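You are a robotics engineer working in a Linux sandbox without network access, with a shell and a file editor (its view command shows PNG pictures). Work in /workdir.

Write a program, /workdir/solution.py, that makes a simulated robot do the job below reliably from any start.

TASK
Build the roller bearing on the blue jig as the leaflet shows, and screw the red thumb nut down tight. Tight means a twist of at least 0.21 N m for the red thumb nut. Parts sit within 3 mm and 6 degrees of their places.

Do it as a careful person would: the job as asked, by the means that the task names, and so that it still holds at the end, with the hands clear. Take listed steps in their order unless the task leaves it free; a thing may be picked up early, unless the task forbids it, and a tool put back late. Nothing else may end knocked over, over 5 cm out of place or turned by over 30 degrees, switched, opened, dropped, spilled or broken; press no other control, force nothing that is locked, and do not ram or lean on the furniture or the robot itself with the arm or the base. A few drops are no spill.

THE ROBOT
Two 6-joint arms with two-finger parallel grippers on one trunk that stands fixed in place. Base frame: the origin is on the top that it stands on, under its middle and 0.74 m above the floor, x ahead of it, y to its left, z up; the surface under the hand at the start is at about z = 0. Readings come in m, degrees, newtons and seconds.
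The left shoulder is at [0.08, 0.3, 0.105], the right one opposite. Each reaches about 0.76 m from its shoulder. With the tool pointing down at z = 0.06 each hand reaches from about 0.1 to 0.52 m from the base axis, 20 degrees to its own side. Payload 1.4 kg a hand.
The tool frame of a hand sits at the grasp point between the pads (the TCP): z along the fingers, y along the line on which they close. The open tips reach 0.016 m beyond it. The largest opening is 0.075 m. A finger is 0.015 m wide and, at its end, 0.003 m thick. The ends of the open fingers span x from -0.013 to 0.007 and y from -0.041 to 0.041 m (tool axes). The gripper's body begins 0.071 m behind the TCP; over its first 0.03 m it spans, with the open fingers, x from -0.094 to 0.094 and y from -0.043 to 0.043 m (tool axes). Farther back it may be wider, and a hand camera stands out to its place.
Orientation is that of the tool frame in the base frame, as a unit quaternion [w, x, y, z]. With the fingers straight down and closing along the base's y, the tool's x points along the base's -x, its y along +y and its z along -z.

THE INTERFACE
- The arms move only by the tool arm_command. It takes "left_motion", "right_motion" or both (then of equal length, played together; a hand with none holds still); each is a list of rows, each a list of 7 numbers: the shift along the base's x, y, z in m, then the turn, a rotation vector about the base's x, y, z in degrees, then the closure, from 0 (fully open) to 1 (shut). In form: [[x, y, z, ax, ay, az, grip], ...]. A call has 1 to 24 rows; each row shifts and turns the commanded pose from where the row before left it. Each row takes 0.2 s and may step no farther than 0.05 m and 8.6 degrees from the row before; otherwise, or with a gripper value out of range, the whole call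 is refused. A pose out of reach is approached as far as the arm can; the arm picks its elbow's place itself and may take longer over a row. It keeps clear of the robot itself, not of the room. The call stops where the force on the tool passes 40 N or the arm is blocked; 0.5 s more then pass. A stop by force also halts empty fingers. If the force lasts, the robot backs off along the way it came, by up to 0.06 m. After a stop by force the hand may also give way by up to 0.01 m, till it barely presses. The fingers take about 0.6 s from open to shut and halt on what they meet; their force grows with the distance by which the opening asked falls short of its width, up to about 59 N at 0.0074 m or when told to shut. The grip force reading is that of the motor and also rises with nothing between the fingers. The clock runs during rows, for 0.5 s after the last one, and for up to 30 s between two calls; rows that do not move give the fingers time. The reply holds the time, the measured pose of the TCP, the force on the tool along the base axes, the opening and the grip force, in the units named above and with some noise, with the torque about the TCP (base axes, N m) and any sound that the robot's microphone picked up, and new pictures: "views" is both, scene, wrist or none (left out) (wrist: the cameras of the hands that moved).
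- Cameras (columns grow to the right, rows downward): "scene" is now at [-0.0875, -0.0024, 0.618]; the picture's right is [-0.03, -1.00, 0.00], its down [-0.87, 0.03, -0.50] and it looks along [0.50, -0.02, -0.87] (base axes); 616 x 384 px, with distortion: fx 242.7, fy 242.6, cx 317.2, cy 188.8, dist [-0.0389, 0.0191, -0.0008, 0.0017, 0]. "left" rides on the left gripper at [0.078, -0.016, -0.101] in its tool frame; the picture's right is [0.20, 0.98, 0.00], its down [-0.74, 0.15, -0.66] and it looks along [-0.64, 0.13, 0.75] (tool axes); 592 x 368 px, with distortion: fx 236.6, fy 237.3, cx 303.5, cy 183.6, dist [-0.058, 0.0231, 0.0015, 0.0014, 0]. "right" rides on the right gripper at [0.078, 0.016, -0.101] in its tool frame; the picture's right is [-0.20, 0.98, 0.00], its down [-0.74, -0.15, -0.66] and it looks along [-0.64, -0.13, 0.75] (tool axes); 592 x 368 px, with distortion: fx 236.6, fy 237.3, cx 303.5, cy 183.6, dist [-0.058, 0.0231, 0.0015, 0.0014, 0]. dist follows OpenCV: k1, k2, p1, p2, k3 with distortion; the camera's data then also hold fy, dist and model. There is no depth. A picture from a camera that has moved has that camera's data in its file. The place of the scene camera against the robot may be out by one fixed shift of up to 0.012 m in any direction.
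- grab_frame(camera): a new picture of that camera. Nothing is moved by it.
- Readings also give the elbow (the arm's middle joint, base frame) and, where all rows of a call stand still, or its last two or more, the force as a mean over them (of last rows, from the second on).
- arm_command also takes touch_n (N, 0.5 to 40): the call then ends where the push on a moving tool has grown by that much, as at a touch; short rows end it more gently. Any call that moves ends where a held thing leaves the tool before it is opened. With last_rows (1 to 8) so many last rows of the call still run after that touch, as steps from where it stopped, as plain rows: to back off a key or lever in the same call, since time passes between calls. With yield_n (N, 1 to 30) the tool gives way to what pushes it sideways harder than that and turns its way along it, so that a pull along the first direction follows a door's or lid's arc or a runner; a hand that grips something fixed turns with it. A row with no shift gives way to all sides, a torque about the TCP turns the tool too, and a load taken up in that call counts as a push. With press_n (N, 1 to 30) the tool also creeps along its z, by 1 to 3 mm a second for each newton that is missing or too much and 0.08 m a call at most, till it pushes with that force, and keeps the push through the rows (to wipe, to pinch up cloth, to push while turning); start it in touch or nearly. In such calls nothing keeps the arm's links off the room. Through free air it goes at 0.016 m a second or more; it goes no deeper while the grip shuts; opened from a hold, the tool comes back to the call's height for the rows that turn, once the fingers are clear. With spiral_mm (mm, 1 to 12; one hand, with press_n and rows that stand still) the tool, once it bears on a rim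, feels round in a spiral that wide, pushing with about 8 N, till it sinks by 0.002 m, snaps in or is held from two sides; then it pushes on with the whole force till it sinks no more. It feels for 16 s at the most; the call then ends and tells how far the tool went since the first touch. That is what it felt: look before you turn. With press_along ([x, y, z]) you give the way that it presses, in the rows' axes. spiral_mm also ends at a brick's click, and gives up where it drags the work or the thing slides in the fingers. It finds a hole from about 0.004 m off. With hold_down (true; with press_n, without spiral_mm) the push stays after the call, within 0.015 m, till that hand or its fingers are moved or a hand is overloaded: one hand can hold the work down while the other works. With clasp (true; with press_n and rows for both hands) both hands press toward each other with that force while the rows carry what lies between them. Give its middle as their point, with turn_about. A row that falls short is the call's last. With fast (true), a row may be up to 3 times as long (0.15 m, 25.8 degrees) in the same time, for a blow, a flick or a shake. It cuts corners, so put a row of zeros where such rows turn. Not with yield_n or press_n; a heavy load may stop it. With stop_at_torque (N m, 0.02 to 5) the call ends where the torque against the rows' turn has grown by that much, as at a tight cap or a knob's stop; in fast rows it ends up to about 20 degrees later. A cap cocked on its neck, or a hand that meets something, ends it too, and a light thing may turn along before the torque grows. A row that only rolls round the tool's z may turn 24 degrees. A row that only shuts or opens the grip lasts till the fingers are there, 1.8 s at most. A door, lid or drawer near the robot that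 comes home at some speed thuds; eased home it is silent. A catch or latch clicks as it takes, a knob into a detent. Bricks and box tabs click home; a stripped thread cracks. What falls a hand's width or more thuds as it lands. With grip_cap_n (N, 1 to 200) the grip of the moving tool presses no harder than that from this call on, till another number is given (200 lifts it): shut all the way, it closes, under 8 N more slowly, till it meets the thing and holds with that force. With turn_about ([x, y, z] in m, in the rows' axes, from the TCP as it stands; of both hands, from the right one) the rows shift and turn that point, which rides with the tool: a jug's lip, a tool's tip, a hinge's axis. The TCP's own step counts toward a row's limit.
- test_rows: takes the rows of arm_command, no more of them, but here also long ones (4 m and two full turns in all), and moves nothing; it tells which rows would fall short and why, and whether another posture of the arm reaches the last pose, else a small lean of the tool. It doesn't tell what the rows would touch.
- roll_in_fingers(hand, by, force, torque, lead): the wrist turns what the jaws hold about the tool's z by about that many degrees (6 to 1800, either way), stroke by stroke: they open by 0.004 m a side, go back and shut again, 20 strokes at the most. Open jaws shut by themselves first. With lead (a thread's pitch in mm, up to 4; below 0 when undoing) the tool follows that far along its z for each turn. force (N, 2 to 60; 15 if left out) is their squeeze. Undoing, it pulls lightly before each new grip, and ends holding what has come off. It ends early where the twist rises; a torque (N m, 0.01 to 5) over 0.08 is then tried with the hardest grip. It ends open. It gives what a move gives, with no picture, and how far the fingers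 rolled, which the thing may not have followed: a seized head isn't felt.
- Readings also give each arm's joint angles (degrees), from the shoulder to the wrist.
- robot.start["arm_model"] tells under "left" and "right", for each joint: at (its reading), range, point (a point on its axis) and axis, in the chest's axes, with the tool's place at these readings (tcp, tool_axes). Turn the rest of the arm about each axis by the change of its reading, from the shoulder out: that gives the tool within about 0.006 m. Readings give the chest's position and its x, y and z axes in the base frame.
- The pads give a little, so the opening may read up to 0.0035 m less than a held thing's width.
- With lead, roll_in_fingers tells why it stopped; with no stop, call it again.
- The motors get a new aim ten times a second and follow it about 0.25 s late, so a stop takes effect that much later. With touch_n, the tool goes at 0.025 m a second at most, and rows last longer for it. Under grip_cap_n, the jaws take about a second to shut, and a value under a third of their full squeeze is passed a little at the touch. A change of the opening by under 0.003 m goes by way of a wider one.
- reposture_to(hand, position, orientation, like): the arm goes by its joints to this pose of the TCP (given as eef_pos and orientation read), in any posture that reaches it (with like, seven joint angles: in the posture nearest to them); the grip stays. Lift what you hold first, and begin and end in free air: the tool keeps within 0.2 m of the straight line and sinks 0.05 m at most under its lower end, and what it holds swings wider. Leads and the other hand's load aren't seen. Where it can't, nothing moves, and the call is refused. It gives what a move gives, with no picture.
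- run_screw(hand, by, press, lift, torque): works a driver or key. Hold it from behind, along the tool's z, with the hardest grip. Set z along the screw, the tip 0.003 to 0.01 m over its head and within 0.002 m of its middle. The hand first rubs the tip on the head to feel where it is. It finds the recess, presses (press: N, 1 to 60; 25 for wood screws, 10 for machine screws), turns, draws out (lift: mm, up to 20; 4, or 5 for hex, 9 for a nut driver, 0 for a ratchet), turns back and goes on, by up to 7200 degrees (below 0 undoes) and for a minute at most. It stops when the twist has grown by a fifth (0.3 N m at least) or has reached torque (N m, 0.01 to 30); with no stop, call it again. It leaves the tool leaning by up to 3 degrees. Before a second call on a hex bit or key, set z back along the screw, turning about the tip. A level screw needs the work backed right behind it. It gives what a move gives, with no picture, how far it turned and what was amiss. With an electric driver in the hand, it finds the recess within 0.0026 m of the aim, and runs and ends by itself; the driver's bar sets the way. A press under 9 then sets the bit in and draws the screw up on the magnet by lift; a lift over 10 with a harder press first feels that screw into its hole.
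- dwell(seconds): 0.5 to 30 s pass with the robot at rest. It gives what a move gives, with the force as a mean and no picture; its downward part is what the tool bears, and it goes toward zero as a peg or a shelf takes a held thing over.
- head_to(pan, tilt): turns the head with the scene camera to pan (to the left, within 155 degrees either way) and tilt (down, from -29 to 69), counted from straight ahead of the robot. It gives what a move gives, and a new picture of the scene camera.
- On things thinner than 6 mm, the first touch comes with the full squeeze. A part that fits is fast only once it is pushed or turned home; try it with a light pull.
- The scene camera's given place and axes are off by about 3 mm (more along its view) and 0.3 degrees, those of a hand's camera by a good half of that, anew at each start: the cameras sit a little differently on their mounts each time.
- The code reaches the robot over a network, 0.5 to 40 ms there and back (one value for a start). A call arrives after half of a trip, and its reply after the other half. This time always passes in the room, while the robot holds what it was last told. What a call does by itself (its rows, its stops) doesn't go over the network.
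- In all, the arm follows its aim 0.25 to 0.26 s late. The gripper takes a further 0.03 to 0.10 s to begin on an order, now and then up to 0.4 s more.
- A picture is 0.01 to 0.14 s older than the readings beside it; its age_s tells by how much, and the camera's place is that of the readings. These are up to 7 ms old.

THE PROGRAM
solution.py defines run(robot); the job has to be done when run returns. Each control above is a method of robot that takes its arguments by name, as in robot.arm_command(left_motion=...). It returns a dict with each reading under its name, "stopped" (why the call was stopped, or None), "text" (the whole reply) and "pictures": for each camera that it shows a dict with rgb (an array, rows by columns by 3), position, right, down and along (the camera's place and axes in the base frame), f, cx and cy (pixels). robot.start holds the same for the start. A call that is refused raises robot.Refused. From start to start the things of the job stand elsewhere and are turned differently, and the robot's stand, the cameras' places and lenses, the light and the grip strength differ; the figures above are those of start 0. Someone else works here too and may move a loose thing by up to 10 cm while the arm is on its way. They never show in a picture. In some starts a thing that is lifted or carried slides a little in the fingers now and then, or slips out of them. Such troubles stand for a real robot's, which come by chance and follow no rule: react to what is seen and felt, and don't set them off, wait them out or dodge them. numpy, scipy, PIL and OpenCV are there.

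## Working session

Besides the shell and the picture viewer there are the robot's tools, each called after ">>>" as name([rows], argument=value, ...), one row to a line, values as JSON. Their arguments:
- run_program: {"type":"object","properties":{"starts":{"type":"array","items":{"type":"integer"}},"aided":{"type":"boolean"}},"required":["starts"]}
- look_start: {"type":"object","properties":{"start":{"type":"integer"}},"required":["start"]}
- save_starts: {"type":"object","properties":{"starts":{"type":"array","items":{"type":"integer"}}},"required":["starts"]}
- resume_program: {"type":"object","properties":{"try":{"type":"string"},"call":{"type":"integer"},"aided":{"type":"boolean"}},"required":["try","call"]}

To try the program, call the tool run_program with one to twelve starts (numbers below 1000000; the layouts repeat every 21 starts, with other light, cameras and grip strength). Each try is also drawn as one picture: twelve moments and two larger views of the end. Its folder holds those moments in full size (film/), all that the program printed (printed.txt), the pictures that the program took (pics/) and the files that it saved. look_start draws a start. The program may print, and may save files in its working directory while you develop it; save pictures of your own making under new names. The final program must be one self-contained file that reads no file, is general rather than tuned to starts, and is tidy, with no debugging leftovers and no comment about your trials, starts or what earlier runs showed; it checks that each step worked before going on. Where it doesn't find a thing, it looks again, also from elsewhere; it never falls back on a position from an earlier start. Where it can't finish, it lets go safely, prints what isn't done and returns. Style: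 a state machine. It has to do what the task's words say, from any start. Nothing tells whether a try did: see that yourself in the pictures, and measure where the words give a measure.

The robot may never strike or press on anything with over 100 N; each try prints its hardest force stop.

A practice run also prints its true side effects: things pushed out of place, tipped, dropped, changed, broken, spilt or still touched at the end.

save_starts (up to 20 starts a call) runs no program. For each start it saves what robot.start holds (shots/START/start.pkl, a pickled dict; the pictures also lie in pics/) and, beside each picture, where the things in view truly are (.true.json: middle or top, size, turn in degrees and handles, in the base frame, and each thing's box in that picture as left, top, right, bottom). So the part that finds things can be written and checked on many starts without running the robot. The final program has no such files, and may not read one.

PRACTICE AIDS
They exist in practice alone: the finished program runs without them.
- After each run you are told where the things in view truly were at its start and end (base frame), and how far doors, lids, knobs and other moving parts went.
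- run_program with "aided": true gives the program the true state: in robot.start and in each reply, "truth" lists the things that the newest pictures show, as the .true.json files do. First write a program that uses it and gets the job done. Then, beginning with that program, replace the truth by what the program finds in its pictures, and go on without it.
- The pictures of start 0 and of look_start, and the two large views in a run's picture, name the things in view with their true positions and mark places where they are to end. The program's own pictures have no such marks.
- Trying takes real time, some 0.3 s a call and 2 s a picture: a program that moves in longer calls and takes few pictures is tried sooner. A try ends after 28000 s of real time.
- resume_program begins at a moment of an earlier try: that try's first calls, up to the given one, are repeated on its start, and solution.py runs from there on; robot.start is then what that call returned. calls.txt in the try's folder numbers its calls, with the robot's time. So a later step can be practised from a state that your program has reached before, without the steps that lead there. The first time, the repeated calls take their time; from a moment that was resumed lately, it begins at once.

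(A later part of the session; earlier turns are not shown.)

```bash
cd /workdir && cat src/h_arm.py src/l_bench.py src/f_body.py
```

```text
# --------------------------------------------------------------------------
# Moving an arm
# --------------------------------------------------------------------------

FULL_OPENING = 0.075
PLAY = np.array([0.17, 0.05, 0.05, 0.06, 0.12, 0.18]) * DEG
DRAG = np.array([0.33, 0.1, 0.85, 0.75, 0.75, 0.65]) * DEG
DRAG_PER_TORQUE = np.array([0, 0.12, 0, 0, 0, 0]) * DEG
STIFFNESS = np.array([80, 80, 80, 10, 10, 10])
BRISK, GENTLE, SLOW = 0.045, 0.021, 0.005
BACK_OFF = np.repeat([0.025, 15 * DEG], 3)


class Setback(Exception):
    """Something did not go as planned; the job takes stock and goes on."""


class Arm:
    """One arm in terms of its motors' angles.

    Friction holds each joint short of its aim, so the aim is set ahead by a
    lead that is learnt on the way.  side tells on which side of its play each
    joint rests; goals are postures of the links, which lag by that play.
    """

    def __init__(self, robot, name):
        self.robot, self.name = robot, name
        self.reply = robot.start
        self.q = joints_of_reply(name, self.reply)
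        self.aim, self.trail, self.cornered = None, [], False
        self.side, self.load, self.grip = np.zeros(6), NO_LOAD, 0.0
        self.learnt = np.zeros((2, 6))

    @property
    def opening(self):
        return self.reply[self.name + "_gripper_width"]

    @property
    def links(self):
        return self.q - PLAY * self.side

    @property
    def state(self):
        return self.q, self.side, self.load

    def note(self, reply, passed=()):
        """Take in a reply, after a move through the postures passed."""
        self.reply = reply
        for q in list(passed) + [joints_of_reply(self.name, reply)]:
            self.side = np.clip(self.side + (q - self.q) / PLAY, -1, 1)
            self.q = q

    def lead(self, q, way):
        """How far the aim lies ahead of q for joints that go that way (1 or -1; 0 to rest)."""
        own = weight_torques(self.name, q)
        drag = DRAG + DRAG_PER_TORQUE * np.abs(own) + (self.learnt[0] - self.learnt[1]) / 2
        return way * drag + self.learnt.mean(0) - (weight_torques(self.name, q, self.load) - own) / STIFFNESS

    def learn(self, goal, way):
        miss = np.clip(goal - self.q, -0.8 * DEG, 0.8 * DEG)
        self.learnt = np.clip(self.learnt + 0.3 * miss * np.array([way > 0, way < 0]), -1.2 * DEG, 1.2 * DEG)

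    def fix_aim(self):
        """Make the aim known again after a call that ended early; where it ran out of reach, go back along the trail."""
        self.aim = self.q + self.lead(self.q, 0)
        here = tool = forward(self.name, self.aim)
        while self.cornered and self.trail and (np.abs(here.twist_to(tool)) < BACK_OFF).all():
            self.aim = self.trail.pop()
            tool = forward(self.name, self.aim)
        self.cornered = False
        x, y, z, w = Rotation.from_matrix(tool.R).as_quat()
        self.note(self.robot.reposture_to(hand=self.name, position=tool.p.tolist(), orientation=[w, x, y, z],
                                          like=reading_of_joints(self.name, self.aim)))

    def rows(self, aims, grips=None):
        poses = [forward(self.name, q) for q in [self.aim] + aims]
        return [[*(a.twist_to(b) / np.repeat([1, DEG], 3)).tolist(), float(grip)]
                for a, b, grip in zip(poses, poses[1:], grips or [self.grip] * len(aims))]

    def reaches(self, aims):
        """Whether the robot would go through these aims; it is asked only near its own body or a joint's end."""
        points = hand_points(self.name, self.opening)
        if arm_gap(STAND, self.name, Pose(), aims, points, slice(None)) > 0.025 and min(map(joint_room, aims)) > 0:
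            return True
        return "fall short" not in self.robot.test_rows(**{self.name + "_motion": self.rows(aims[:24])})["text"]

    def send(self, aims, grips=None, passed=(), look=False, **options):
        """Play a row for each aim; raises Setback if the call ends early."""
        path, rows = [self.aim] + aims, self.rows(aims, grips)
        self.aim, self.grip = aims[-1], rows[-1][6]
        for first in range(0, len(rows), 24):
            if look and first + 24 >= len(rows):
                options["views"] = "wrist"
            reply = self.robot.arm_command(**{self.name + "_motion": rows[first:first + 24]}, **options)
            stop = reply["stopped"] or next((key for key in reply if "out of reach" in key), None)
            if stop:
                self.note(reply)
                self.trail += aims[:np.argmin(np.abs(np.array(path) - self.q).max(1))]
                self.aim, self.cornered = None, "out of reach" in stop
                raise Setback(f"the {self.name} arm stopped: {stop}")
        self.trail = self.trail[-100:] + aims
        self.note(reply, passed)

    def rows_to(self, a, b, pace=BRISK):
        """Aims from a (left out) to b, each within the limits of a row."""
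        count = 1
        while True:
            aims = [a + (b - a) * k / count for k in range(count + 1)]
            poses = [forward(self.name, q) for q in aims]
            steps = np.linalg.norm(np.reshape([p.twist_to(n) for p, n in zip(poses, poses[1:])], (-1, 2, 3)), axis=2)
            excess = (steps / [pace, 8.4 * DEG]).max()
            if excess <= 1:
                return aims[1:]
            count = max(count + 1, int(count * excess))

    def course(self, legs, settle=1, wait=False):
        """The aims for straight joint moves through legs, a list of (posture, pace); the postures passed; the joints' last way.

        After settle rows of rest the aim is drawn back, which stops all creep.
        """
        if self.aim is None:
            self.fix_aim()
        aims, passed, way, run = [self.aim] * (1 + wait), [self.q], np.zeros(6), np.zeros(6)
        for links, pace in legs:
            q = passed[-1]
            step = links - q + PLAY * np.where(way, way, self.side)
            way = np.where(np.abs(step) > 0.1 * DEG, np.sign(step), way)
            goal = np.where(np.abs(step) > 0.1 * DEG, links + PLAY * way, q)
            run = np.where(run * (goal - q) > 0, run, 0) + goal - q
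            start = q + self.lead(q, way)
            if pace < BRISK and np.abs(start - aims[-1]).max() > 1 * DEG:
                aims += self.rows_to(aims[-1], start)
            aims += self.rows_to(aims[-1], goal + self.lead(goal, way), pace)
            passed.append(goal)
        if settle:
            aims += aims[-1:] * settle + [goal + self.lead(goal, 0.2 * way)]
        return aims[1:], passed[1:], way * (np.abs(run) > 0.7 * DEG)

    def follow(self, legs, opening=None, settle=1, look=False, open_first=False):
        aims, passed, way = self.course(legs, settle, open_first)
        self.send(aims, None if opening is None else [1 - opening / FULL_OPENING] * len(aims), passed[:-1], look)
        return passed[-1], way

    def trim(self, links, tolerance):
        """Inch the joints toward links till each is within its tolerance; they move in jerks."""
        push, last, rest = np.zeros(6), np.zeros(6), self.q
        for _ in range(8):
            way = np.sign(links - self.links) * (np.abs(links - self.links) > tolerance)
            if not way.any():
                break
            push = np.where(way == last, push + 0.1 * DEG, -0.05 * DEG)
            goal, last = np.where(way, links + PLAY * way, np.where(np.isinf(tolerance), rest, self.q)), way
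            aim = goal + self.lead(goal, way) + way * push
            if not self.reaches([aim]):
                break
            self.send([aim, aim, goal + self.lead(goal, 0)])

    def set_opening(self, opening, look=False):
        self.send([self.aim], [1 - opening / FULL_OPENING], look=look)


# --------------------------------------------------------------------------
# What is known of the bench
# --------------------------------------------------------------------------

ROUGH_SIGHT = np.array([0.02] * 3 + [0.06] * 3)
FINE_SIGHT = np.array([3 * MM] * 3 + [1 * DEG] * 3)
NEARBY = 0.12
BEARING = (0.0, 46 * MM, PLATE_TOP, 46 * MM)
POCKET_ORDER = (0, 6, 3, 9, 1, 7, 4, 10, 2, 8, 5, 11)
STEPS = (INNER, CAGE) + (ROLLER,) * POCKETS + (OUTER, ANGLE, DISC, NUT)


class Bench:
    """Its borders, the jig, the tray, the leaflet, the loose parts and those that are built in.

    The poses of the built parts are given in the jig's frame.
    """

    def __init__(self, borders, jig, tray, leaflet, eyes):
        self.marks = [Mark(jig, jig_shape)] + ([Mark(tray, tray_shape)] if tray else [])
        self.borders, self.leaflet, self.head = borders, leaflet, HeadEye()
        self.calibration = Calibration(eyes + [self.head] + self.marks)
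        self.loose, self.built, self.last_loss = [], [], jig.p

    @property
    def jig(self):
        return self.marks[0].pose

    @property
    def next_kind(self):
        return STEPS[len(self.built)] if len(self.built) < len(STEPS) else None

    def seat(self, kind):
        """Where the next part of a kind belongs, in the jig's frame."""
        place = self.built[:2][-1].pose.p if kind in (CAGE, OUTER) else np.zeros(3)
        if kind is ROLLER:
            place = self.built[1].pose.to_world(heading(POCKET_ORDER[len(self.built) - 2] * POCKET_STEP) * (PITCH_RADIUS + 0.2 * MM))
        return np.array([place[0], place[1], kind.seat])

    def entry(self, kind):
        """Where the next part of a kind enters its place, in the base frame."""
        return self.jig.to_world(self.seat(kind) * [1, 1, 0] + UP * kind.entry)

    def pocket_rim(self, offsets):
        """How high above its entry a roller lands at these offsets from it: on the inner ring or on the prongs."""
        outward = offsets @ unit((self.entry(ROLLER) - self.jig.p) * [1, 1, 0])
        return PLATE_TOP - ROLLER.entry + np.where(outward < -1.1 * MM, INNER.height, CAGE_TOP)

    def standing(self):
        """Every part with its pose in the base frame."""
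        return [(part, part.pose) for part in self.loose] + [(part, self.jig @ part.pose) for part in self.built]

    def covers(self, without=None):
        return [(pose, part.kind.tube) for part, pose in self.standing() if part is not without]

    def inside(self, places):
        """How far the places lie within the bench's borders."""
        return -(places[..., :2] @ self.borders[:, :2].T + self.borders[:, 2]).max(-1)

    def ground(self, place):
        """The level on which a loose part would stand at a place; None where none can."""
        ahead, aside, _ = self.leaflet.to_local(place)
        on_robot = any((np.abs(place - arm_base(hand))[:2] < [0.045, 0.107]).all() for hand in SIDE)
        if (on_robot or np.linalg.norm(place) < TRUNK_FOOT or flat_distance(place, self.jig.p) < CAGE.radius + 4 * MM
                or (ahead > 0 and abs(aside) < LEAFLET_HALF * (1 + 4 * ahead))):
            return None
        inside = max((half - np.abs(mark.pose.to_local(place)[:2])).min() for mark, half in zip(self.marks, (PLATE_HALF, TRAY_HALF)))
        return PLATE_TOP if inside > 0 else 0.0 if inside < -4 * MM else None

    def space(self, fine=False, without=None, floor=-0.01):
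        """The obstacles: all the parts (without the one to be taken) if fine, else a level above them."""
        jig = self.jig.p
        things = [leaflet_wedge(self.leaflet, 0.01)]
        if not fine:
            return Space(CLUTTER_TOP, things + [column(jig, OUTER.radius, OUTER.seat + OUTER.height),
                                                column(jig, INNER.radius, DISC.seat + DISC.height), column(jig, NUT.radius, STUD[3])])
        things += [slab(mark.pose, half, PLATE_TOP) for mark, half in zip(self.marks, (PLATE_HALF, TRAY_HALF))]
        things += [column(jig, tube[1], tube[3]) for tube in (POST, STUD)]
        if without and self.built:
            things.append(column(jig, PITCH_RADIUS + ROLLER.radius, INNER.seat + INNER.height))
        return Space(floor, things + [part.obstacle() for part in self.loose if part is not without])

    def calibrate(self, eye, shots):
        """Find an arm's errors from (state, view) of the marks, and tell whether that worked.

        The zeros of the wrist may be far out, so they are searched for first.
        """
        def match(zeros):
            eye.first_zeros, total = np.r_[0, 0, 0, zeros, 0], 0.0
            for (state, view), edges in zip(shots, outlines):
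                view.pose = eye.camera(state)
                total += match_scores(view, edges, np.zeros((1, 3)), 8)[0]
            return total

        outlines = [joined([mark.shape(mark.pose.to_local(view.pose.p)).moved(mark.pose) for mark in self.marks]) for _, view in shots]
        match(max(product(np.arange(-12, 12.1, 1.5) * DEG, np.arange(-10, 10.1, 2) * DEG), key=match))
        for _ in range(2):
            missed = []
            for state, view in shots:
                view.pose = eye.camera(state)
                missed += [] if self.sight(eye, state, view, rough=True) else [(state, view)]
                self.calibration.refine()
            shots = missed
        return sum(sighting[0] is eye for sighting in self.calibration.sightings) >= 4

    def sight(self, eye, state, view, covers=(), rough=False):
        """Check a camera against the jig and the tray, set the view's pose right, and tell whether either was seen."""
        covers, seen = self.covers() + list(covers), None
        for mark in self.marks[::-1]:
            near = [cover for cover in covers if flat_distance(cover[0].p, mark.pose.p) < 0.2]
            fit = (fit_outline(view, mark.shape, mark.pose, ROUGH_SIGHT, 0.025, covers=near, reaches=(8, 5, 3, 2, 1.5, 1.5)) if rough
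                   else fit_outline(view, mark.shape, mark.pose, FINE_SIGHT, covers=near, reaches=(4, 2, 1.5, 1.5)))
            if fit.support > 0.8 and fit.count > (50 if rough else 30):
                seen = self.calibration.add(eye, state, mark, view, fit)
        view.pose = seen or eye.camera(state)
        return seen is not None

    def in_plain_sight(self, view, part):
        rim = circle_edge(part.kind.radius, part.kind.height, STEEL, 12).points + part.pose.p
        return view.shows(view.project(rim), 4).all() and not any(
            behind(pose.to_local(rim), pose.to_local(view.pose.p), tube).any() for pose, tube in self.covers(part))

    def refresh(self, view, middle, half=NEARBY):
        """Bring the loose parts around middle up to date with a view; returns the known ones in it."""
        seen = []
        for part in [part for part in self.loose if flat_distance(part.pose.p, middle) < half]:
            again = recognise(view, part)
            if again:
                part.kind, part.pose, part.merit = again.kind, again.pose, max(again.merit, part.merit)
                seen.append(part)
            elif self.in_plain_sight(view, part):
                self.forget(part)
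                self.last_loss = part.pose.p
            elif part.kind in ROLLERS:
                part.merit = 0.0

        def ground(place):
            taken = any(flat_distance(place, part.pose.p) < part.kind.core + 6 * MM for part in self.loose if part.merit)
            hidden = behind((place + UP * 0.02 - self.jig.p)[None], view.pose.p - self.jig.p, BEARING)[0]
            return None if taken or hidden else self.ground(place)

        kinds = self.wanted() + [FALLEN] * (ROLLER in self.wanted())
        self.add(find_parts(view, kinds, middle, (half, half), ground))
        self.add(find_parts(view, [kind for kind in kinds if kind.radius < 0.02], middle, (half, half), ground, PLATE_TOP))
        return seen

    def forget(self, part):
        self.loose = [other for other in self.loose if other is not part]

    def watch_built(self, view, covers):
        """Follow the small shifts on the jig of what the next part has to fit: the inner ring, then the cage."""
        if 0 < len(self.built) <= 2 + POCKETS:
            part = self.built[:2][-1]
            shape = partial(filled_cage_shape, POCKET_ORDER[:len(self.built) - 2]) if part.kind is CAGE else part.kind.shape
            covers = covers + [(self.jig, POST), (self.jig, STUD)] + [(self.jig @ self.built[0].pose, INNER.tube)] * (part.kind is CAGE)
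            spread = np.array([1 * MM, 1 * MM, 0.1 * MM, 1e-3, 1e-3, 2 * DEG if part.kind.turn else 1e-4])
            fit = fit_outline(view, shape, self.jig @ part.pose, spread, covers=covers, reaches=(4, 2.5, 1.5, 1.5))
            if fit.support > 0.5 and fit.count > 25:
                part.pose = upright(self.jig.inv() @ fit.pose, part.pose.p[2])

    def seated(self, view, kind):
        """The pose on the jig of the next part, if a view shows it in its place."""
        pose = self.jig @ Pose(self.seat(kind))
        spread = np.array([1 * MM, 1 * MM, 0.2 * MM, 1e-3, 1e-3, 3 * DEG if kind.turn else 1e-4])
        covers = [(self.jig, tube) for tube in (POST, STUD) if tube[3] > kind.seat + kind.height]
        fit = fit_outline(view, kind.close, pose, spread, covers=covers, reaches=(4, 2.5, 1.5, 1.5), slack=0.7 * MM)
        if fit.support > 0.7 and fit.count >= 12 and flat_distance(fit.pose.p, pose.p) < 1.8 * MM:
            return upright(self.jig.inv() @ fit.pose, kind.seat)
        return None

    def wanted(self):
        return [kind for kind in KINDS if kind in STEPS[len(self.built):]]

    def add(self, parts):
        """Take in newly seen parts; there is but one of each kind, except for the rollers."""
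        for part in parts:
            rivals = [other for other in self.loose if other.kind is part.kind and part.kind not in ROLLERS]
            if all(part.merit > min(other.merit, 0.9) for other in rivals):
                self.loose = [other for other in self.loose if other not in rivals] + [part]
        self.loose = distinct(self.loose)


# --------------------------------------------------------------------------
# The robot's own body
# --------------------------------------------------------------------------

TRUNK_FOOT, TRUNK_RADIUS = 0.054, 0.026
TRUNK_AXIS = np.array([(0.005, 0.0, 0.08), (-0.13, 0.0, 0.45)])
MOUNT_HALF, MOUNT_TOP = np.array([0.035, 0.101]), 0.058   # the block that each arm stands on
CAMERA_BLOCK = block((0.05, 0.1), (-0.035, 0.035), (-0.135, -0.085))
SPHERE = unit(np.array([(a, b, c) for a in (-1, 0, 1) for b in (-1, 0, 1) for c in (-1, 0, 1) if a or b or c], float))


def arm_capsules(hand, q):
    """The links from the bench to the hand as (end, end, radius)."""
    tool, (shoulder, elbow, wrist, swivel) = arm_chain(hand, q)
    along = (elbow - shoulder) / UPPER_ARM
    bulge = rot_z(q[0]) @ rot_y(q[1] + q[2]) @ (UP * FOREARM[2])
    return [(shoulder - along * 0.012, shoulder + along * 0.044, 0.041), (shoulder, elbow, 0.033), (elbow, elbow + bulge, 0.056),
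            (elbow + bulge, wrist, 0.04), (wrist, swivel, 0.046), (swivel, swivel + tool.R[:, 2] * 0.06, 0.04)]


def hide_hand(view, tool, opening, margin=2):
    for corners in finger_blocks(opening) + [HAND_BODY]:
        view.hide(tool.to_world(corners), margin)


def hide_arm(view, hand, q, opening):
    for a, b, radius in arm_capsules(hand, q):
        view.hide(np.vstack([end + SPHERE * max(radius, 0.043) for end in (a, b)]), 1)
    tool = forward(hand, q)
    hide_hand(view, tool, opening, 4)
    view.hide(tool.to_world(np.vstack([CAMERA_BLOCK, HAND_BODY[HAND_BODY[:, 2] < -0.1]])))


def hide_stand(view):
    """The trunk, and the plates on which the arms stand."""
    view.hide(SPHERE * [0.062, 0.062, 0.02] + UP * 0.02)
    view.hide(np.vstack([SPHERE * 0.03 + end for end in TRUNK_AXIS]))
    for hand in SIDE:
        foot = arm_base(hand) * [1, 1, 0]
        view.hide(block((-0.04, 0.04), (-0.103, 0.103), (0, 0.005)) + foot, 1)
        view.hide(np.vstack([SPHERE * [0.05, 0.05, 0.02] + foot + UP * level for level in (0.02, 0.1)]), 1)
```

```bash
cd /workdir && cat src/m_plan.py; cat exp/hook.py; cat build.py
```

```text
# --------------------------------------------------------------------------
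# Choosing hands, grips and places
# --------------------------------------------------------------------------

CARRY_LEVEL = CLUTTER_TOP + 0.015
OVER_STUD = STUD[3] + 0.012
YAWS = np.arange(0, 360, 15) * DEG
PITCHES = np.array([0, 5, -5, 10, -10, 15, -15, 22, -22, 30, -30, 40, 50]) * DEG
PITCH_COST, DETOUR_COST, MISHAP_COST = 1 / (8 * DEG), 2.0, 2.5
LET_GO = 6 * MM
STRETCHED = -33 * DEG
STROKE_STEP = 8 * DEG
ALIKE = np.repeat([0.02, 20 * DEG], 3)
HOOK = np.array([-5, 4.7, 2.5]) * MM   # where the back of a shut finger bears on a ring that it draws


def park_posture(name):
    swing = SIDE[name] * 100 * DEG
    return inverse(name, Pose(arm_base(name) * [1, 1, 0] + heading(swing) * 0.28 + UP * 0.15, tool_axes(swing, 10 * DEG)))


@dataclass(eq=False)
class Stand:
    """Where a hand takes or leaves a part: the part's pose, and the posture high above."""

    pose: Pose
    above: np.ndarray
    cost: float


@dataclass(eq=False)
class Move:
    """A part's way: direct to the jig, or else to a better place on the bench."""

    hand: Hand
    part: Part
    grip: Pose
    pick: Stand
    cost: float
    direct: bool = True


def cheapest(options):
    return min(filter(None, options), key=lambda option: option.cost, default=None)


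def best_stand(hand, space, poses, grip, opening, rise, least, dislike=lambda pose: 0.0):
    """Of the poses of a part held by grip, the one that the hand serves best; None if none."""
    options, points = [], hand_points(hand.name, opening)
    for pose in poses:
        q = hand.posture(pose @ grip, exact=False)
        if q is not None:
            cramped, stretched = max(0.0, 1 - joint_room(q) / (6 * DEG)), max(0.0, STRETCHED - q[2]) / (8 * DEG)
            options.append((0.1 * q[5] ** 2 + 0.3 * cramped + stretched + dislike(pose), pose, q))
    best = None
    for cost, pose, q in sorted(options, key=lambda option: option[0]):
        if best and cost > best.cost:
            break
        tool = pose @ grip
        gap = space.gap(tool.to_world(points) + UP * np.array([0, 0.012, 0.03])[:, None, None]).min()
        cost += 2 * max(0.0, 1 - gap / (2.5 * least))
        if gap > least and (best is None or cost < best.cost):
            above = hand.raised(tool, rise, exact=False)
            room = 0.0 if above is None else space.room(hand.eye, [q, (q + above) / 2, above], points, among_parts=True)
            if room > 3 * MM:
                best = cheapest([best, Stand(pose, above, cost + np.interp(room / MM, (3, 11, 25), (10, 2, 0)))])
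    return best


def yaws_of(kind, yaw):
    return yaw + np.arange(0, 2 * np.pi - 0.01, kind.turn) if kind.turn else YAWS


def grips_of(kind, edgewise=False):
    """(cost, grip) of the ways to hold a part; if edgewise, also by the edges of the pads.

    A fallen roller is taken aslant, to be stood up; if it is hemmed in, it is
    first taken from above, by its side or by its ends, to a free place.
    """
    if kind is FALLEN:
        return ([(cost, grip_pose(kind.pinch, pitch * DEG)) for cost, pitch in ((0, -35), (0, 40), (2, -29), (2, 33))]
                + [(12 + abs(pitch) * PITCH_COST + ahead, Pose(R=rot_z(turn)) @ grip_pose(kind.pinch + [ahead * MM, 0, 0], pitch))
                   for pitch in PITCHES[:9] for turn in (0, np.pi / 2) for ahead in (0, 4)])
    return [(abs(pitch) * PITCH_COST + abs(ahead), grip_pose(kind.pinch * [1, side, 1] + [ahead * MM, 0, 0], pitch))
            for ahead in ((0, 4, -4) if edgewise else (0,)) for pitch in PITCHES for side in ((1, -1) if kind.pinch[1] else (1,))]


def resting_poses(kind, grip, place):
    """The poses in which a part may be left at a place; a fallen roller held aslant then all but stands."""
    leans = [Pose()]
    if kind is FALLEN and abs(grip.R[0, 2]) > np.sin(25.5 * DEG):
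        turns = np.sign(grip.R[0, 2]) * np.array([80, 73]) * DEG
        leans = [Pose(UP * (ROLLER.height / 2 * abs(np.sin(a)) + ROLLER.radius * np.cos(a)), rot_y(a)) @ Pose(-UP * ROLLER.radius)
                 for a in turns]
    return [Pose(place, rot_z(yaw)) @ lean for lean in leans for yaw in YAWS]


def hook_pose(hand, rim, back, side):
    """The steepest pose of the shut fingers that reach over a ring's rim to draw it back; None if it is too far."""
    for pitch in np.arange(20, 66, 2) * DEG:
        R = tool_axes(np.arctan2(-back[1], -back[0]), pitch) @ rot_z(side * np.pi / 2)
        tool = Pose(rim - R @ (HOOK * [1, -np.sign(R[2, 1]), 1]), R)
        postures = [hand.posture(tool.shifted(UP * height), exact=False) for height in (0.0, 0.015)]
        if all(q is not None and q[2] > 1.9 * STRETCHED for q in postures):
            return tool
    return None


def viewing_posture(hand, place, yaw, lean, tilt, distance):
    """The posture in which a hand's camera looks at a place; the angles, in degrees, count from the way out to it."""
    out = unit((place - arm_base(hand.name)) * [1, 1, 0])
    R = rot_vec((np.cross(out, UP) * lean + out * tilt) * DEG) @ tool_axes(np.arctan2(out[1], out[0]) + yaw * DEG)
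    q = hand.posture(Pose(place - R @ hand.eye.mount.to_world(UP * distance), R), exact=False)
    return q if joint_room(q) > 3 * DEG else None


class Planner:
    """Works out how the parts get from the bench to the jig."""

    def __init__(self, bench, hands):
        self.bench, self.hands, self.mishaps = bench, hands, []

    @property
    def builder(self):
        return min(self.hands, key=lambda hand: flat_distance(arm_base(hand.name), self.bench.jig.p))

    def other(self, hand):
        return next(other for other in self.hands if other is not hand)

    def space(self, hand, fine=False, without=None):
        """The obstacles for a hand; it works among the parts only while the other is parked."""
        space, other = self.bench.space(fine, without), self.other(hand)
        space.add_arm(other.eye, park_posture(other.name) if fine else other.arm.q)
        return space

    def taking(self, hand, part, pose, grip, near=None):
        """The stand for taking a part that is at pose, turned about like near if that is given; unlike those that failed."""
        def failures(pose):
            return MISHAP_COST * sum(move.hand is hand and (np.abs((move.pick.pose @ move.grip).twist_to(pose @ grip)) < ALIKE).all()
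                                     for move in self.mishaps)

        yaws = yaws_of(part.kind, pose.yaw)
        yaws = yaws if near is None else [min(yaws, key=lambda yaw: abs(wrap(yaw - near.yaw)))]
        return best_stand(hand, self.space(hand, True, part), [Pose(pose.p, rot_z(yaw)) for yaw in yaws], grip,
                          part.kind.widths[0], CARRY_LEVEL, 1.5 * MM if near or pose.p[2] else 3 * MM, failures)

    def stroke(self, hand, grip):
        """The longest run of yaws, clockwise, through which a hand can turn the nut with a grip."""
        space, points, jig = self.space(hand, True), hand_points(hand.name, NUT.widths[0]), self.bench.jig.p
        out, runs = jig - arm_base(hand.name), [[]]
        for yaw in np.arctan2(out[1], out[0]) + np.arange(16, -17, -1) * STROKE_STEP:
            postures = [hand.posture(Pose(jig + UP * level, rot_z(yaw)) @ grip, exact=False) for level in (NUT.seat, NUT.release)]
            if all(q is not None and q[2] > 1.5 * STRETCHED for q in postures) and space.room(hand.eye, postures[:1], points) > 8 * MM:
                runs[-1].append(yaw)
            else:
                runs.append([])
        return max(runs, key=len)

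    def entering(self, hand, kind, grip):
        """The stand for building a part in; its pose is the one at which the part enters."""
        jig, place = self.bench.jig, self.bench.entry(kind)
        out = unit((place - jig.p) * [1, 1, 0]) * (kind is ROLLER)
        yaws, cost = yaws_of(kind, jig.yaw), 0.0
        if kind is NUT:
            stroke = self.stroke(hand, grip)
            yaws, cost = stroke[:len(stroke) // 2], 30 / (len(stroke) + 1)
        return best_stand(hand, self.space(hand, True), [Pose(place, rot_z(yaw)) for yaw in yaws], grip,
                          kind.widths[2] + LET_GO, OVER_STUD - kind.entry, 1.5 * MM,
                          lambda pose: cost + 0.4 * (out @ out - pose.R[:, 0] @ out))

    def touching(self, hand, point):
        """The stand, with its grip, at which the shut fingertips touch a point on the jig."""
        space, poses = self.space(hand, True), [Pose(point, rot_z(yaw)) for yaw in YAWS]
        for pitch in PITCHES:
            grip = grip_pose(np.zeros(3), pitch)
            stand = best_stand(hand, space, poses, grip, 0.0, max(OVER_STUD - point[2], 0.015), 1.5 * MM)
            if stand:
                return stand, grip
        raise Setback(f"the {hand.name} fingertips cannot get at the work")

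    def entries(self, kind):
        """(cost, hand, grip) of the ways to build a part in, cheapest first."""
        found = []
        for hand in self.hands:
            for cost, grip in grips_of(kind):
                stand = self.entering(hand, kind, grip)
                found += [(cost + stand.cost, hand, grip)] if stand else []
        return sorted(found, key=lambda entry: entry[0])

    def direct(self, entries, parts, limit, pose=None):
        """The cheapest move, under limit, of one of the parts straight to the jig."""
        best = None
        for cost, hand, grip in entries:
            for part in parts:
                pick = cost < limit and self.taking(hand, part, pose or part.pose, grip)
                if pick and cost + pick.cost < limit:
                    best = Move(hand, part, grip, pick, cost + pick.cost)
                    limit = best.cost - 0.1
        return best

    def free_room(self, part, places):
        """How much room is left around a part that stands at each of the places."""
        space = self.bench.space(True, part, floor=-1.0)
        space.things += [column(arm_base(name), 0.12, 0.1) for name in SIDE] + [leaflet_wedge(self.bench.leaflet, 0.07)]
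        return space.gap(places * [1, 1, 0] + UP * 4 * MM) - part.kind.radius

    def leaving(self, hand, part, grip):
        """The stand at which a hand leaves a part on the bench, where the builder gets it with ease."""
        places = block(np.arange(0.12, 0.56, 0.015), np.arange(-0.6, 0.6, 0.015), [0.0])
        room = np.minimum(self.free_room(part, places), self.bench.inside(places) - part.kind.radius - 0.03)
        reach, own, way = (np.hypot(*(places - p)[:, :2].T) for p in (arm_base(self.builder.name), arm_base(hand.name), part.pose.p))
        costs = np.maximum(0, 1 - room / 0.04) * 2 + ((reach - 0.3) / 0.17) ** 4 + way
        order = [k for k in np.argsort(costs) if room[k] > 0.02 and 0.18 < reach[k] < 0.48 and own[k] < 0.7]
        space, failed = self.space(hand, True, part), []
        for k in order:
            if all(flat_distance(places[k], place) > 0.025 for place in failed):
                stand = best_stand(hand, space, resting_poses(part.kind, grip, places[k]), grip,
                                   part.kind.widths[2] + LET_GO, CARRY_LEVEL, 3 * MM)
                if stand:
                    return Stand(stand.pose, stand.above, stand.cost + costs[k] - way[k])
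                failed.append(places[k])
        return None

    def relay(self, part, hands):
        """The cheapest move of a part to a place from which it goes to the jig with ease."""
        best = None
        for hand in hands:
            for cost, grip in grips_of(part.kind, edgewise=True):
                pick = (best is None or cost / 4 < best.cost) and self.taking(hand, part, part.pose, grip)
                stand = pick and self.leaving(hand, part, grip)
                if stand:
                    best = cheapest([best, Move(hand, part, grip, pick, cost / 4 + pick.cost + stand.cost, False)])
        return best

    def drawing(self, hand, part):
        """The tool's poses by which a hand draws a far ring toward its shoulder, as far as the way is free."""
        space, points, kind = self.space(hand, True, part), hand_points(hand.name, 0.0), part.kind
        toward, runs = arm_base(hand.name) - part.pose.p, [[]]
        for turn, side in product((0, 15, -15, 30, -30) if kind.tube[0] > 0.02 else (), (1, -1)):
            back, tools = heading(np.arctan2(toward[1], toward[0]) + turn * DEG), []
            for place in part.pose.p + np.outer(np.arange(0, np.linalg.norm(toward) - 0.58, 0.015), back):
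                tool = hook_pose(hand, place + back * kind.tube[0] + UP * kind.height, back, side)
                if (tool is None or self.free_room(part, place) < 5 * MM or self.bench.inside(place) < kind.radius
                        or space.room(hand.eye, [hand.posture(tool.shifted(UP * 0.01), exact=False)], points) < 0.01):
                    break
                tools.append(tool)
            runs.append(tools)
        return max(runs, key=len) if max(map(len, runs)) > 2 else None

    def next_move(self, busy, loose):
        """The next move of one of the loose parts; the hand that is busy brings over what it can before it makes way."""
        kind = self.bench.next_kind
        parts = [part for part in loose if part.kind is kind]
        entries = self.entries(kind)
        if not entries:
            return None
        limit = entries[0][0] + DETOUR_COST
        mine = self.direct([entry for entry in entries if entry[1] is busy], parts, limit)
        if mine:
            return mine
        stranded = [part for part in parts if not part.brought and not self.direct(entries, [part], limit)]
        if busy is not self.builder:
            for part in stranded:
                move = self.relay(part, [busy])
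                if move and move.cost < (4 if len(stranded) == len(parts) else 2):
                    return move
        stranded += [part for part in loose if part.kind is FALLEN and kind is ROLLER]
        return (self.direct(entries, parts, limit) or next(filter(None, (self.relay(part, self.hands) for part in stranded)), None)
                or self.direct(entries, parts, np.inf))

    def sighting_postures(self, hand, count):
        """Postures from which the hand's camera sees the marks, chosen to tell most about the arm."""
        space, points, options = self.space(hand), hand_points(hand.name, FULL_OPENING), []
        for mark in self.bench.marks:
            for *angles, distance in product((-90, -45, 0, 45, 90), (0, 25), (-12, 12), (0.2, 0.29)):
                q = viewing_posture(hand, mark.pose.p, *angles, distance)
                if q is not None and space.room(hand.eye, [q], points) > 0.025:
                    slope = hand.eye.slopes((q, np.zeros(6), NO_LOAD), mark.pose.p)[0] * Eye.DOUBT
                    options.append((q, slope / np.repeat([2 * MM * distance / 0.2, 0.5 * DEG], 3)[:, None]))
        known, chosen = np.eye(len(Eye.DOUBT)), []
        while options and len(chosen) < count:
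            q, slope = options.pop(np.argmax([np.linalg.slogdet(known + s.T @ s)[1] for _, s in options]))
            known += slope.T @ slope
            chosen.append(q)
        return sorted(chosen, key=lambda q: q[5])

    def outlooks(self, start):
        """(hand, posture, place) from which the hands' cameras look at the jig from all sides and over all of the bench.

        Those near start come first.
        """
        jig, space, options = self.bench.jig.p, self.bench.space(), []
        targets = [(jig, yaw) for yaw in (-90, 0, 90)] + [(start * [1, 1, 0], 0)]
        places = block(np.arange(0.1, 0.8, 0.16), np.arange(-0.64, 0.7, 0.16), [0.0])
        targets += [(place, (-40, 40)[k % 2]) for k, place in enumerate(places) if self.bench.inside(place) > -0.05]
        for place, yaw in targets:
            hands = sorted(self.hands, key=lambda hand: flat_distance(arm_base(hand.name), place) - 0.1 * (hand is self.builder))
            ways = ((hand, viewing_posture(hand, place, yaw, lean, 0, distance))
                    for hand in hands for lean, distance in ((0, 0.26), (-15, 0.24), (15, 0.36)))
            options += islice(((hand, q, place) for hand, q in ways
                               if q is not None and space.room(hand.eye, [q], hand_points(hand.name, FULL_OPENING)) > 0.025), 1)
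        order = [(self.builder, None, start)]
        while options:
            hand, _, last = order[-1]
            costs = [flat_distance(place, start) + flat_distance(place, last) + 0.3 * (other is not hand) for other, _, place in options]
            order.append(options.pop(np.argmin(costs)))
        return order[1:]


# ======================= development hook (not part of the final program) =======================
import io, os, pickle, sys, time, traceback
np.set_printoptions(precision=2, suppress=True, linewidth=200)
_G = globals()
_LOG = open('trace.txt', 'w')
_S = {'calls': 0, 'robot': None, 'job': None, 'views': 0, 'reply': None, 'fits': [], 'state': ''}
def log(*a):
    r = _S['reply']; print(f"[{_S['calls']:3d} {r['time_s'] if r else 0:6.1f}]", *a, file=_LOG, flush=True)
class _Pk(pickle.Pickler):
    def persistent_id(self, o):
        if o is _S['robot']: return 'robot'
        if isinstance(o, (type, type(log), Kind)):
            for k, v in _G.items():
                if v is o and getattr(o, '__module__', __name__) == __name__: return k
        if isinstance(o, dict) and 'pictures' in o and o is not _S['reply']: return ('small', {k: v for k, v in o.items() if k not in ('pictures', 'truth', 'text')})
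class _Up(pickle.Unpickler):
    def persistent_load(self, k): return _S['robot'] if k == 'robot' else k[1] if isinstance(k, tuple) else _G[k]
class _Robot:
    def __init__(self, r): self._r = r; self.start = r.start; self.Refused = r.Refused
    def __getattr__(self, name):
        f = getattr(self._r, name)
        def call(*a, **k):
            t = time.time(); r = f(*a, **k); _S['calls'] += 1
            if 'time_s' in r: _S['reply'] = r
            h = k.get('hand') or ('left' if 'left_motion' in k else 'right' if 'right_motion' in k else None)
            if h and h + '_eef_pos' in r:
                log('   ', name, h, len(k.get(h + '_motion', [])), 'p', np.array(r[h + '_eef_pos']) * 1e3, 'w %.1f' % (r[h + '_gripper_width'] * 1e3), 'F', r[h + '_ft_force'], 'T', r[h + '_ft_torque'][2],
                    *(['STOP', r['stopped']] if r.get('stopped') else []), *[(x, r[x]) for x in r if 'sound' in x or 'heard' in x], '%.1fs' % (time.time() - t))
            else: log('   ', name, k)
            return r
        return call
def _wrap(cls, name, after=None, before=None):
    f = getattr(cls, name) if cls else _G[name]
    def g(*a, **k):
        b = before(*a, **k) if before else None
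        r = f(*a, **k)
        if after: after(r, b, *a, **k)
        return r
    g.__name__ = name
    setattr(cls, name, g) if cls else _G.__setitem__(name, g)
def _fit(r, b, view, shape, pose, *a, **k):
    who = sys._getframe(2).f_code.co_name
    if who == 'check_mount' and _S['calls']: return
    if who in ('fit_part', 'find_slab', 'find_leaflet') and not (who == 'fit_part' and sys._getframe(3).f_code.co_name == 'refresh' and _S['job'].move and flat_distance(pose.p, _S['job'].move.part.pose.p) < 0.005): return
    d = pose.twist_to(r.pose); nm = getattr(shape, '__name__', 'filled_cage')
    if r.count or who != 'sight': log('      fit', who, nm, 'sup %.2f n %d' % (r.support, r.count), 'd', d[:3] * 1e3, d[3:] / DEG)
    view.__dict__.setdefault('fits', []).append((who, nm, pose, r.pose, view.pose, r.support))
def _flush():
    for n, view, extra in _S['fits']:
        with open(f'view{n:03d}.pkl', 'wb') as f:
            d = {k: v for k, v in view.__dict__.items() if k not in ('raw', 'rgb', 'hidden')}
            d['raw8'] = cv2.imencode('.png', (view.raw * 255).round().astype(np.uint8))[1]; d['hid8'] = cv2.imencode('.png', view.hidden)[1]
            d['gain'] = view.rgb.sum((0, 1)) / view.raw.sum((0, 1)); d.update(extra); _Pk(f).dump(d)
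    _S['fits'] = []
def _look(view, b, job, *a, **k):
    h = job.hand; n = _S['calls']; _flush()
    _S['fits'].append((n, view, dict(hand=h.name, state=h.arm.state, tool=h.tool, held=h.held, kind=h.part and h.part.kind, jig=job.bench.jig, opening=h.arm.opening, phase=_S['state'],
                                     built=[(p.kind, p.pose) for p in job.bench.built], truth=_S['reply'].get('truth'))))
    m = h.eye.tool(*h.arm.state).twist_to(h.tool); log('      look bias', m[:3] * 1e3, m[3:] / DEG)
def _swung(r, b, hand, point, goal):
    log('      swung', r[[1, 3, 4]] / DEG, 'part-goal', (point - goal) * 1e3, *(['tilt', hand.part_pose.R[:2, 2] / DEG] if hand.part else []), 'q', hand.arm.q / DEG)
def _follow(r, b, arm, legs, *a, **k):
    with open('follow.pkl', 'ab') as f: pickle.dump((_S['state'], arm.name, r, arm.q, arm.load, arm.learnt, k.get('settle', a[1] if len(a) > 1 else 1), legs[-1][1], arm.lead(*r)), f)
    log('      miss', (arm.links - legs[-1][0]) / DEG, 'mm', (forward(arm.name, arm.links).p - forward(arm.name, legs[-1][0]).p) * 1e3)
def _trim(r, b, arm, links, tol): log('      trim miss', ((arm.links - links) / DEG)[[1, 3, 4]])
def _move(m, b, *a):
    log('   move', m and (m.hand.name, m.part.kind.name, m.part.pose.p * 1e3, 'pitch %.0f' % (np.arcsin(m.grip.R[0, 2]) / DEG), 'cost %.2f' % m.cost, 'q', m.pick.above / DEG, 'direct', m.direct), 'cpu %.1f' % (time.process_time() - b))
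def _hold(r, b, hand, view, standing=False):
    held = hand.held; log('      held', r, held.p * 1e3, held.R[:, 2] / DEG, 'vs plan', (held @ _S['job'].move.grip).p * 1e3)
_wrap(None, 'fit_outline', _fit); _wrap(Job, 'look', _look); _wrap(Hand, 'swung', _swung); _wrap(Arm, 'follow', _follow); _wrap(Arm, 'trim', _trim)
_wrap(Planner, 'next_move', _move, lambda *a: time.process_time()); _wrap(Hand, 'measure_held', _hold)
def _state(name):
    f = getattr(Job, name)
    def g(self):
        _flush(); _S['state'] = name; b = self.bench
        log('==', name, len(b.built) if b else '', *([[(p.kind.name[:3], *(p.pose.p[:2] * 1e3).round().astype(int).tolist()) for p in b.loose]] if b and _S.get('last') == 'survey' else []))
        if name == 'choose' and b.built: log('   built', [(p.kind.name[:3], p.pose.p[:2] * 1e3, round(p.pose.yaw / DEG, 1)) for p in b.built[:2]], 'jig', b.jig.p * 1e3, round(b.jig.yaw / DEG, 1))
        _S['last'] = name
        if name in SAVE:
            with open(f"job{_S['calls']:03d}.pkl", 'wb') as fh: _Pk(fh).dump((self, name, _S['calls']))
        if STOP and STOP(self, name) or not RESUME and _S['reply']['time_s'] > 2100: log('hook stop'); return None
        return f(self)
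    g.__name__ = name; setattr(Job, name, g)
_src = open(__file__).read() if '__file__' in _G else ''
for _n in STATES: _state(_n)
_print = print
def print(*a, **k):
    if 'file' not in k: log('PRINT', *a)
    _print(*a, **k)
def run(robot):
    _S['robot'] = robot = _Robot(robot); _S['reply'] = robot.start
    try:
        if RESUME:
            job, name, _S['calls'] = _Up(open(RESUME, 'rb')).load()
            if 'PATCH' in _G: PATCH(job)
            name = RESUME_STATE or name
        else: job, name = Job(robot), 'begin'
        _S['job'] = job; job.run(getattr(job, name))
    except Exception:
        log(traceback.format_exc()); _print(traceback.format_exc()[-900:])
    _flush(); log('end'); _print('calls', _S['calls'], 'built', len(_S['job'].bench.built))
"""python3 build.py [final] [resume=runs/x/jobN.pkl] [state=name] [stop=expr] [extra=file]"""
import sys,glob,re
o=dict(a.split('=',1) if '=' in a else (a,1) for a in sys.argv[1:])
s=''.join(open(f).read() for f in sorted(glob.glob('/workdir/src/*.py')))
if 'final' not in o:
    job=s[s.index("# ---- states"):]; states=[n for n in re.findall(r"    def (\w+)\(self\):",job) if re.search(r"self\.%s\b(?![(.])"%n,s[s.index("class Job"):]) or n=="begin"]; states=[n for n in states if n not in ('entry',)]
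    if 'extra' in o: s+=open(o['extra']).read()
    s+=f"\nSTATES={states!r}\nSAVE=('choose','carry','line_up','insert','screw','recover','grasp','set_down','release')\nRESUME={('/workdir/'+o['resume']) if 'resume' in o else None!r}\nRESUME_STATE={o.get('state')!r}\nSTOP={'lambda job,name: '+o['stop'] if 'stop' in o else None}\n"+open('/workdir/exp/hook.py').read()
    print(states)
compile(s,'solution.py','exec'); open('/workdir/solution.py','w').write(s); print(len(s.splitlines()),'lines')
```

```bash
cd /workdir && cat exp/q17.py; cat dev.py | head -60; ls runs | tail -50; sed -n 1,80p src/d_shapes.py
```

```text
import sys,re; sys.path.insert(0,'/workdir')
from dev import *
for run in sys.argv[1:]:
    print(run); last=None
    for n in views(run):
        v=lview(run,n) if 1 else None
        if len(v.built)<2 or len(v.built)>14: continue
        T=v.truth['things'] if isinstance(v.truth,dict) else v.truth
        i=[t for t in T if t['name']=='ribbed inner ring']; c=np.array(i[0]['centre'][:2]) if i else v.jig.p[:2]
        odd=[(round(np.degrees(np.arctan2(*(np.array(t['centre'][:2])-c)[::-1]))/30),round(np.hypot(*(np.array(t['centre'][:2])-c))*1e3),round(t['centre'][2]*1e3),t['tilt']) for t in T if t['name']=='bearing roller' and np.hypot(*(np.array(t['centre'][:2])-c))<0.045 and t['centre'][2]<0.036 and t['tilt']>2]
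        key=sorted((o[0],o[3]//2) for o in odd)
        if key!=last and v.phase in('inspect','press','line_up'): print('  ',n,v.phase,len(v.built),odd); last=key
from scipy.optimize import least_squares
import glob,pickle,json,sys,time
exec(''.join(open(f).read() for f in sorted(glob.glob('/workdir/src/*.py'))))
np.set_printoptions(precision=4,suppress=True,linewidth=200)
from mont import mont
def start(i): return pickle.load(open(f'/workdir/shots/{i}/start.pkl','rb'))
def truth(i,cams=('scene','left','right')):
    out={}
    for c in cams:
        for t in json.load(open(f'/workdir/shots/{i}/pics/000_{c}.true.json'))['things']: out[(t['name'],tuple(t['centre']))]=t
    return list(out.values())
def bgr(v): return np.clip(v.rgb[...,::-1]*255,0,255).astype(np.uint8)
def tool_read(r,h):
    q=r[h+'_orientation']; return Pose(r[h+'_eef_pos'],Rotation.from_quat([*q[1:],q[0]]).as_matrix())
def draw(v,edges,centre,half,out=450,label='',flip=True,gain=1.0):
    uv=v.project(np.array(centre)[None])[0]; s=out/(2*half*v.focal[0]/v.pose.to_local(np.array(centre))[2]); f=-s if flip else s
    M=np.array([[f,0,out/2-f*uv[0]],[0,f,out/2-f*uv[1]]]); b=np.clip(bgr(v)*gain,0,255).astype(np.uint8); im=cv2.warpAffine(b,M,(out,out),flags=cv2.INTER_CUBIC)
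    cols=[(0,0,255),(255,0,255),(0,255,255),(255,128,0)]
    for k,e in enumerate(edges):
        if e is None: continue
        pts=e.points if hasattr(e,'points') else e
        if len(pts)==0: continue
        for p in v.project(pts)@M[:,:2].T+M[:,2]: cv2.circle(im,tuple(int(t) for t in (p*8).round()),8,cols[k%4],-1,cv2.LINE_AA,3)
    cv2.putText(im,label,(4,16),0,0.5,(0,255,255),1); return im
class _Up(pickle.Unpickler):
    def persistent_load(self,k): return None if k=='robot' else k[1] if isinstance(k,tuple) else globals()[k]
def load(f): return _Up(open(f,'rb')).load()
def lview(run,n):
    d=load(f'/workdir/runs/{run}/view{n:03d}.pkl'); v=View.__new__(View); v.__dict__.update(d)
    v.raw=cv2.imdecode(d['raw8'],1).astype(np.float32)/255; v.hidden=cv2.imdecode(d['hid8'],0); v.rgb=v.raw*d['gain'].astype(np.float32); v.n=n; v.run=run; v.__dict__.setdefault('fits',[]); return v
def views(run): return sorted(int(f[-7:-4]) for f in glob.glob(f'/workdir/runs/{run}/view*.pkl'))
def overlay(v,scale=1.0,label=''):
    im=cv2.resize(bgr(v),None,fx=scale,fy=scale,interpolation=cv2.INTER_CUBIC)
    for who,nm,p0,p1,cam,sup in v.fits:
        if nm not in globals(): continue
        e=globals()[nm](p1.to_local(cam.p)).moved(p1)
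        for p in (v.project(e.points,cam)+0.5)*scale-0.5:
            if abs(p).max()<1e4: cv2.circle(im,tuple(int(t) for t in (p*8).round()),7,(0,0,255) if sup>0.7 else (255,0,255),-1,cv2.LINE_AA,3)
    im=im[::-1,::-1].copy(); cv2.putText(im,f'{v.n} {v.phase} {label}',(4,16),0,0.5,(0,255,255),1); return im
def plot(series,w=600,h=260,label='',lim=None):
    im=np.full((h,w,3),255,np.uint8); X=np.concatenate([s[0] for s in series]); Y=np.concatenate([s[1] for s in series])
    x0,x1,y0,y1=X.min(),X.max(),*(lim or (Y.min(),Y.max()))
    for k,(x,y) in enumerate(series):
        p=np.c_[10+(np.array(x)-x0)/(x1-x0+1e-9)*(w-20),h-10-(np.array(y)-y0)/(y1-y0+1e-9)*(h-30)].astype(np.int32); c=[(0,0,255),(255,0,0),(0,150,0),(0,150,200),(150,0,150)][k%5]
        cv2.polylines(im,[p],False,c,1,cv2.LINE_AA)
        for t in p: cv2.circle(im,tuple(int(u) for u in t),2,c,-1)
    cv2.putText(im,f'{label} x {x0:.2f}..{x1:.2f} y {y0:.2f}..{y1:.2f}',(4,14),0,0.45,(0,0,0),1); cv2.rectangle(im,(0,0),(w-1,h-1),(0,0,0)); return im
def close(v,half=0.035,out=400,edges=True,centre=None,label=''):
    P=v.tool@v.held if v.held else None; E=[]
    if edges:
        for who,nm,p0,p1,cam,sup in v.fits:
            if nm in globals() and who!='sight': E.append(globals()[nm](p1.to_local(cam.p)).moved(p1))
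    c=centre if centre is not None else (P.to_world(UP*v.kind.height/2) if P else v.tool.to_world(np.array([0,0,0.025])))
    return draw(v,E,c,half,out,f'{v.n} {v.phase} {label}')
def follows(run):
    f=open(f'/workdir/runs/{run}/follow.pkl','rb'); out=[]
    while True:
        try: out.append(pickle.load(f))
        except EOFError: return out
025_start1
026_start1
027_start105
027_start109
028_start109
029_start105
030_start107
030_start108
031_start3
032_start126
032_start129
033_start3
034_start110
034_start111
034_start112
034_start115
035_start112
035_start116
035_start117
035_start118
035_start119
035_start129
036_start112
036_start3
037_start106
037_start109
037_start112
037_start114
037_start117
037_start120
037_start121
037_start122
037_start123
037_start124
037_start125
037_start129
038_start113
038_start8
039_start113
039_start117
039_start129
039_start130
039_start131
039_start132
039_start133
039_start135
039_start136
039_start137
039_start139
039_start8


# --------------------------------------------------------------------------
# What the things look like.  Each frame has its origin in the middle of the
# thing's foot; a tube is (bore, radius, foot, top).
# --------------------------------------------------------------------------

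STEEL = np.array([1.0, -0.9, 0.5])
DARK = np.array([-0.3, -0.4, -0.3])
BLACK = np.array([0.5, -1.4, 0.5])
BLUE = np.array([-0.1, -0.9, 1.0])
BRASS = np.array([0.8, 0.1, -0.9])
ORANGE = np.array([0.9, -0.3, -0.6])
RED = np.array([0.6, -0.6, 0.0])
BRIGHT = np.array([0.5, -0.2, 0.6])
ANY = np.zeros(3)
PAPER = np.array([0.8, -0.5, 0.3])

PLATE_HALF, PLATE_TOP = 70 * MM, 12 * MM
POST = (0.0, 21.9 * MM, PLATE_TOP, 56.5 * MM)
STUD = (0.0, 4 * MM, POST[3], 81 * MM)
TRAY_HALF, TRAY_PITCH, TRAY_HOLE = np.array([64.4, 85.6]) * MM, 42 * MM, 7.7 * MM
LEAFLET_HALF, LEAFLET_SLANT, LEAFLET_LEAN, LEAFLET_DEPTH = 0.217, 0.31, 30 * DEG, 0.19
POCKETS = 12
POCKET_STEP = 2 * np.pi / POCKETS
PITCH_RADIUS, POCKET_RADIUS = 36.75 * MM, 8.4 * MM
CAGE_BASE = (33.2 * MM, 41.5 * MM, 0.0, 5 * MM)
CAGE_TOP = 26 * MM


def unhidden(edges, eye, tubes):
    for tube in tubes:
        edges = edges[~behind(edges.points, eye, tube, -0.5 * MM)]
    return edges


def near_half(radius, z, cue, count, eye, far=False, bore=False, span=0.85):
    """The arc of a circle that is turned toward the eye, or the rest of it."""
    half = np.arccos(min(radius / max(np.hypot(eye[0], eye[1]), 1e-6), 1.0))
    half = (np.pi - half if far else half) * span
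    return circle_edge(radius, z, cue, count, bore, np.arctan2(eye[1], eye[0]) + far * np.pi - half, 2 * half)


def flanks(radius, foot, top, cue, count, eye):
    """The two lines along which a cylinder's side turns away from the eye."""
    half = np.arccos(min(radius / max(np.hypot(eye[0], eye[1]), 1e-6), 1.0))
    a, b = (heading(np.arctan2(eye[1], eye[0]) + s * half) for s in (-1, 1))
    return (line_edge(a * radius + UP * foot, a * radius + UP * top, a, cue, count)
            + line_edge(b * radius + UP * foot, b * radius + UP * top, b, cue, count))


def slab_shape(half, cue, eye):
    edges = []
    for k in range(4):
        out, side = heading(k * np.pi / 2), heading((k + 1) * np.pi / 2) * (half[1 - k % 2] - 5 * MM)
        near = eye @ out > half[k % 2]
        middle = out * (half[k % 2] - 0.4 * MM) + UP * 0.9 * MM if near else out * half[k % 2] + UP * (PLATE_TOP - 0.5 * MM)
        edges.append(line_edge(middle - side, middle + side, out, cue, 30))
    return joined(edges)


def plate_shape(eye):
    return unhidden(slab_shape([PLATE_HALF] * 2, BLUE, eye), eye, [(0.0, POST[1] + 3 * MM, 0.0, POST[3] + 3 * MM)])


def jig_shape(eye):
    post = (near_half(POST[1] - 0.4 * MM, POST[3] - 1.6 * MM, DARK, 24, eye, far=True)
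            + flanks(POST[1], POST[2] + 8 * MM, POST[3] - 3 * MM, DARK, 8, eye))
    return plate_shape(eye) + post[~behind(post.points, eye, STUD, 1.5 * MM)]


def tray_shape(eye):
    hole = circle_edge(TRAY_HOLE, PLATE_TOP, np.array([0.7, 0.3, 0.0]), 12, bore=True)
    holes = [hole.moved(Pose(np.array([i, j, 0]) * TRAY_PITCH)) for i in (-1, 0, 1) for j in (-1.5, -0.5, 0.5, 1.5)]
    return joined(holes + [slab_shape(TRAY_HALF, ORANGE, eye)])


def leaflet_corners():
    rise = np.array([np.sin(LEAFLET_LEAN), 0, np.cos(LEAFLET_LEAN)]) * LEAFLET_SLANT
    left, right = np.array([0, LEAFLET_HALF, 0]), np.array([0, -LEAFLET_HALF, 0])
```

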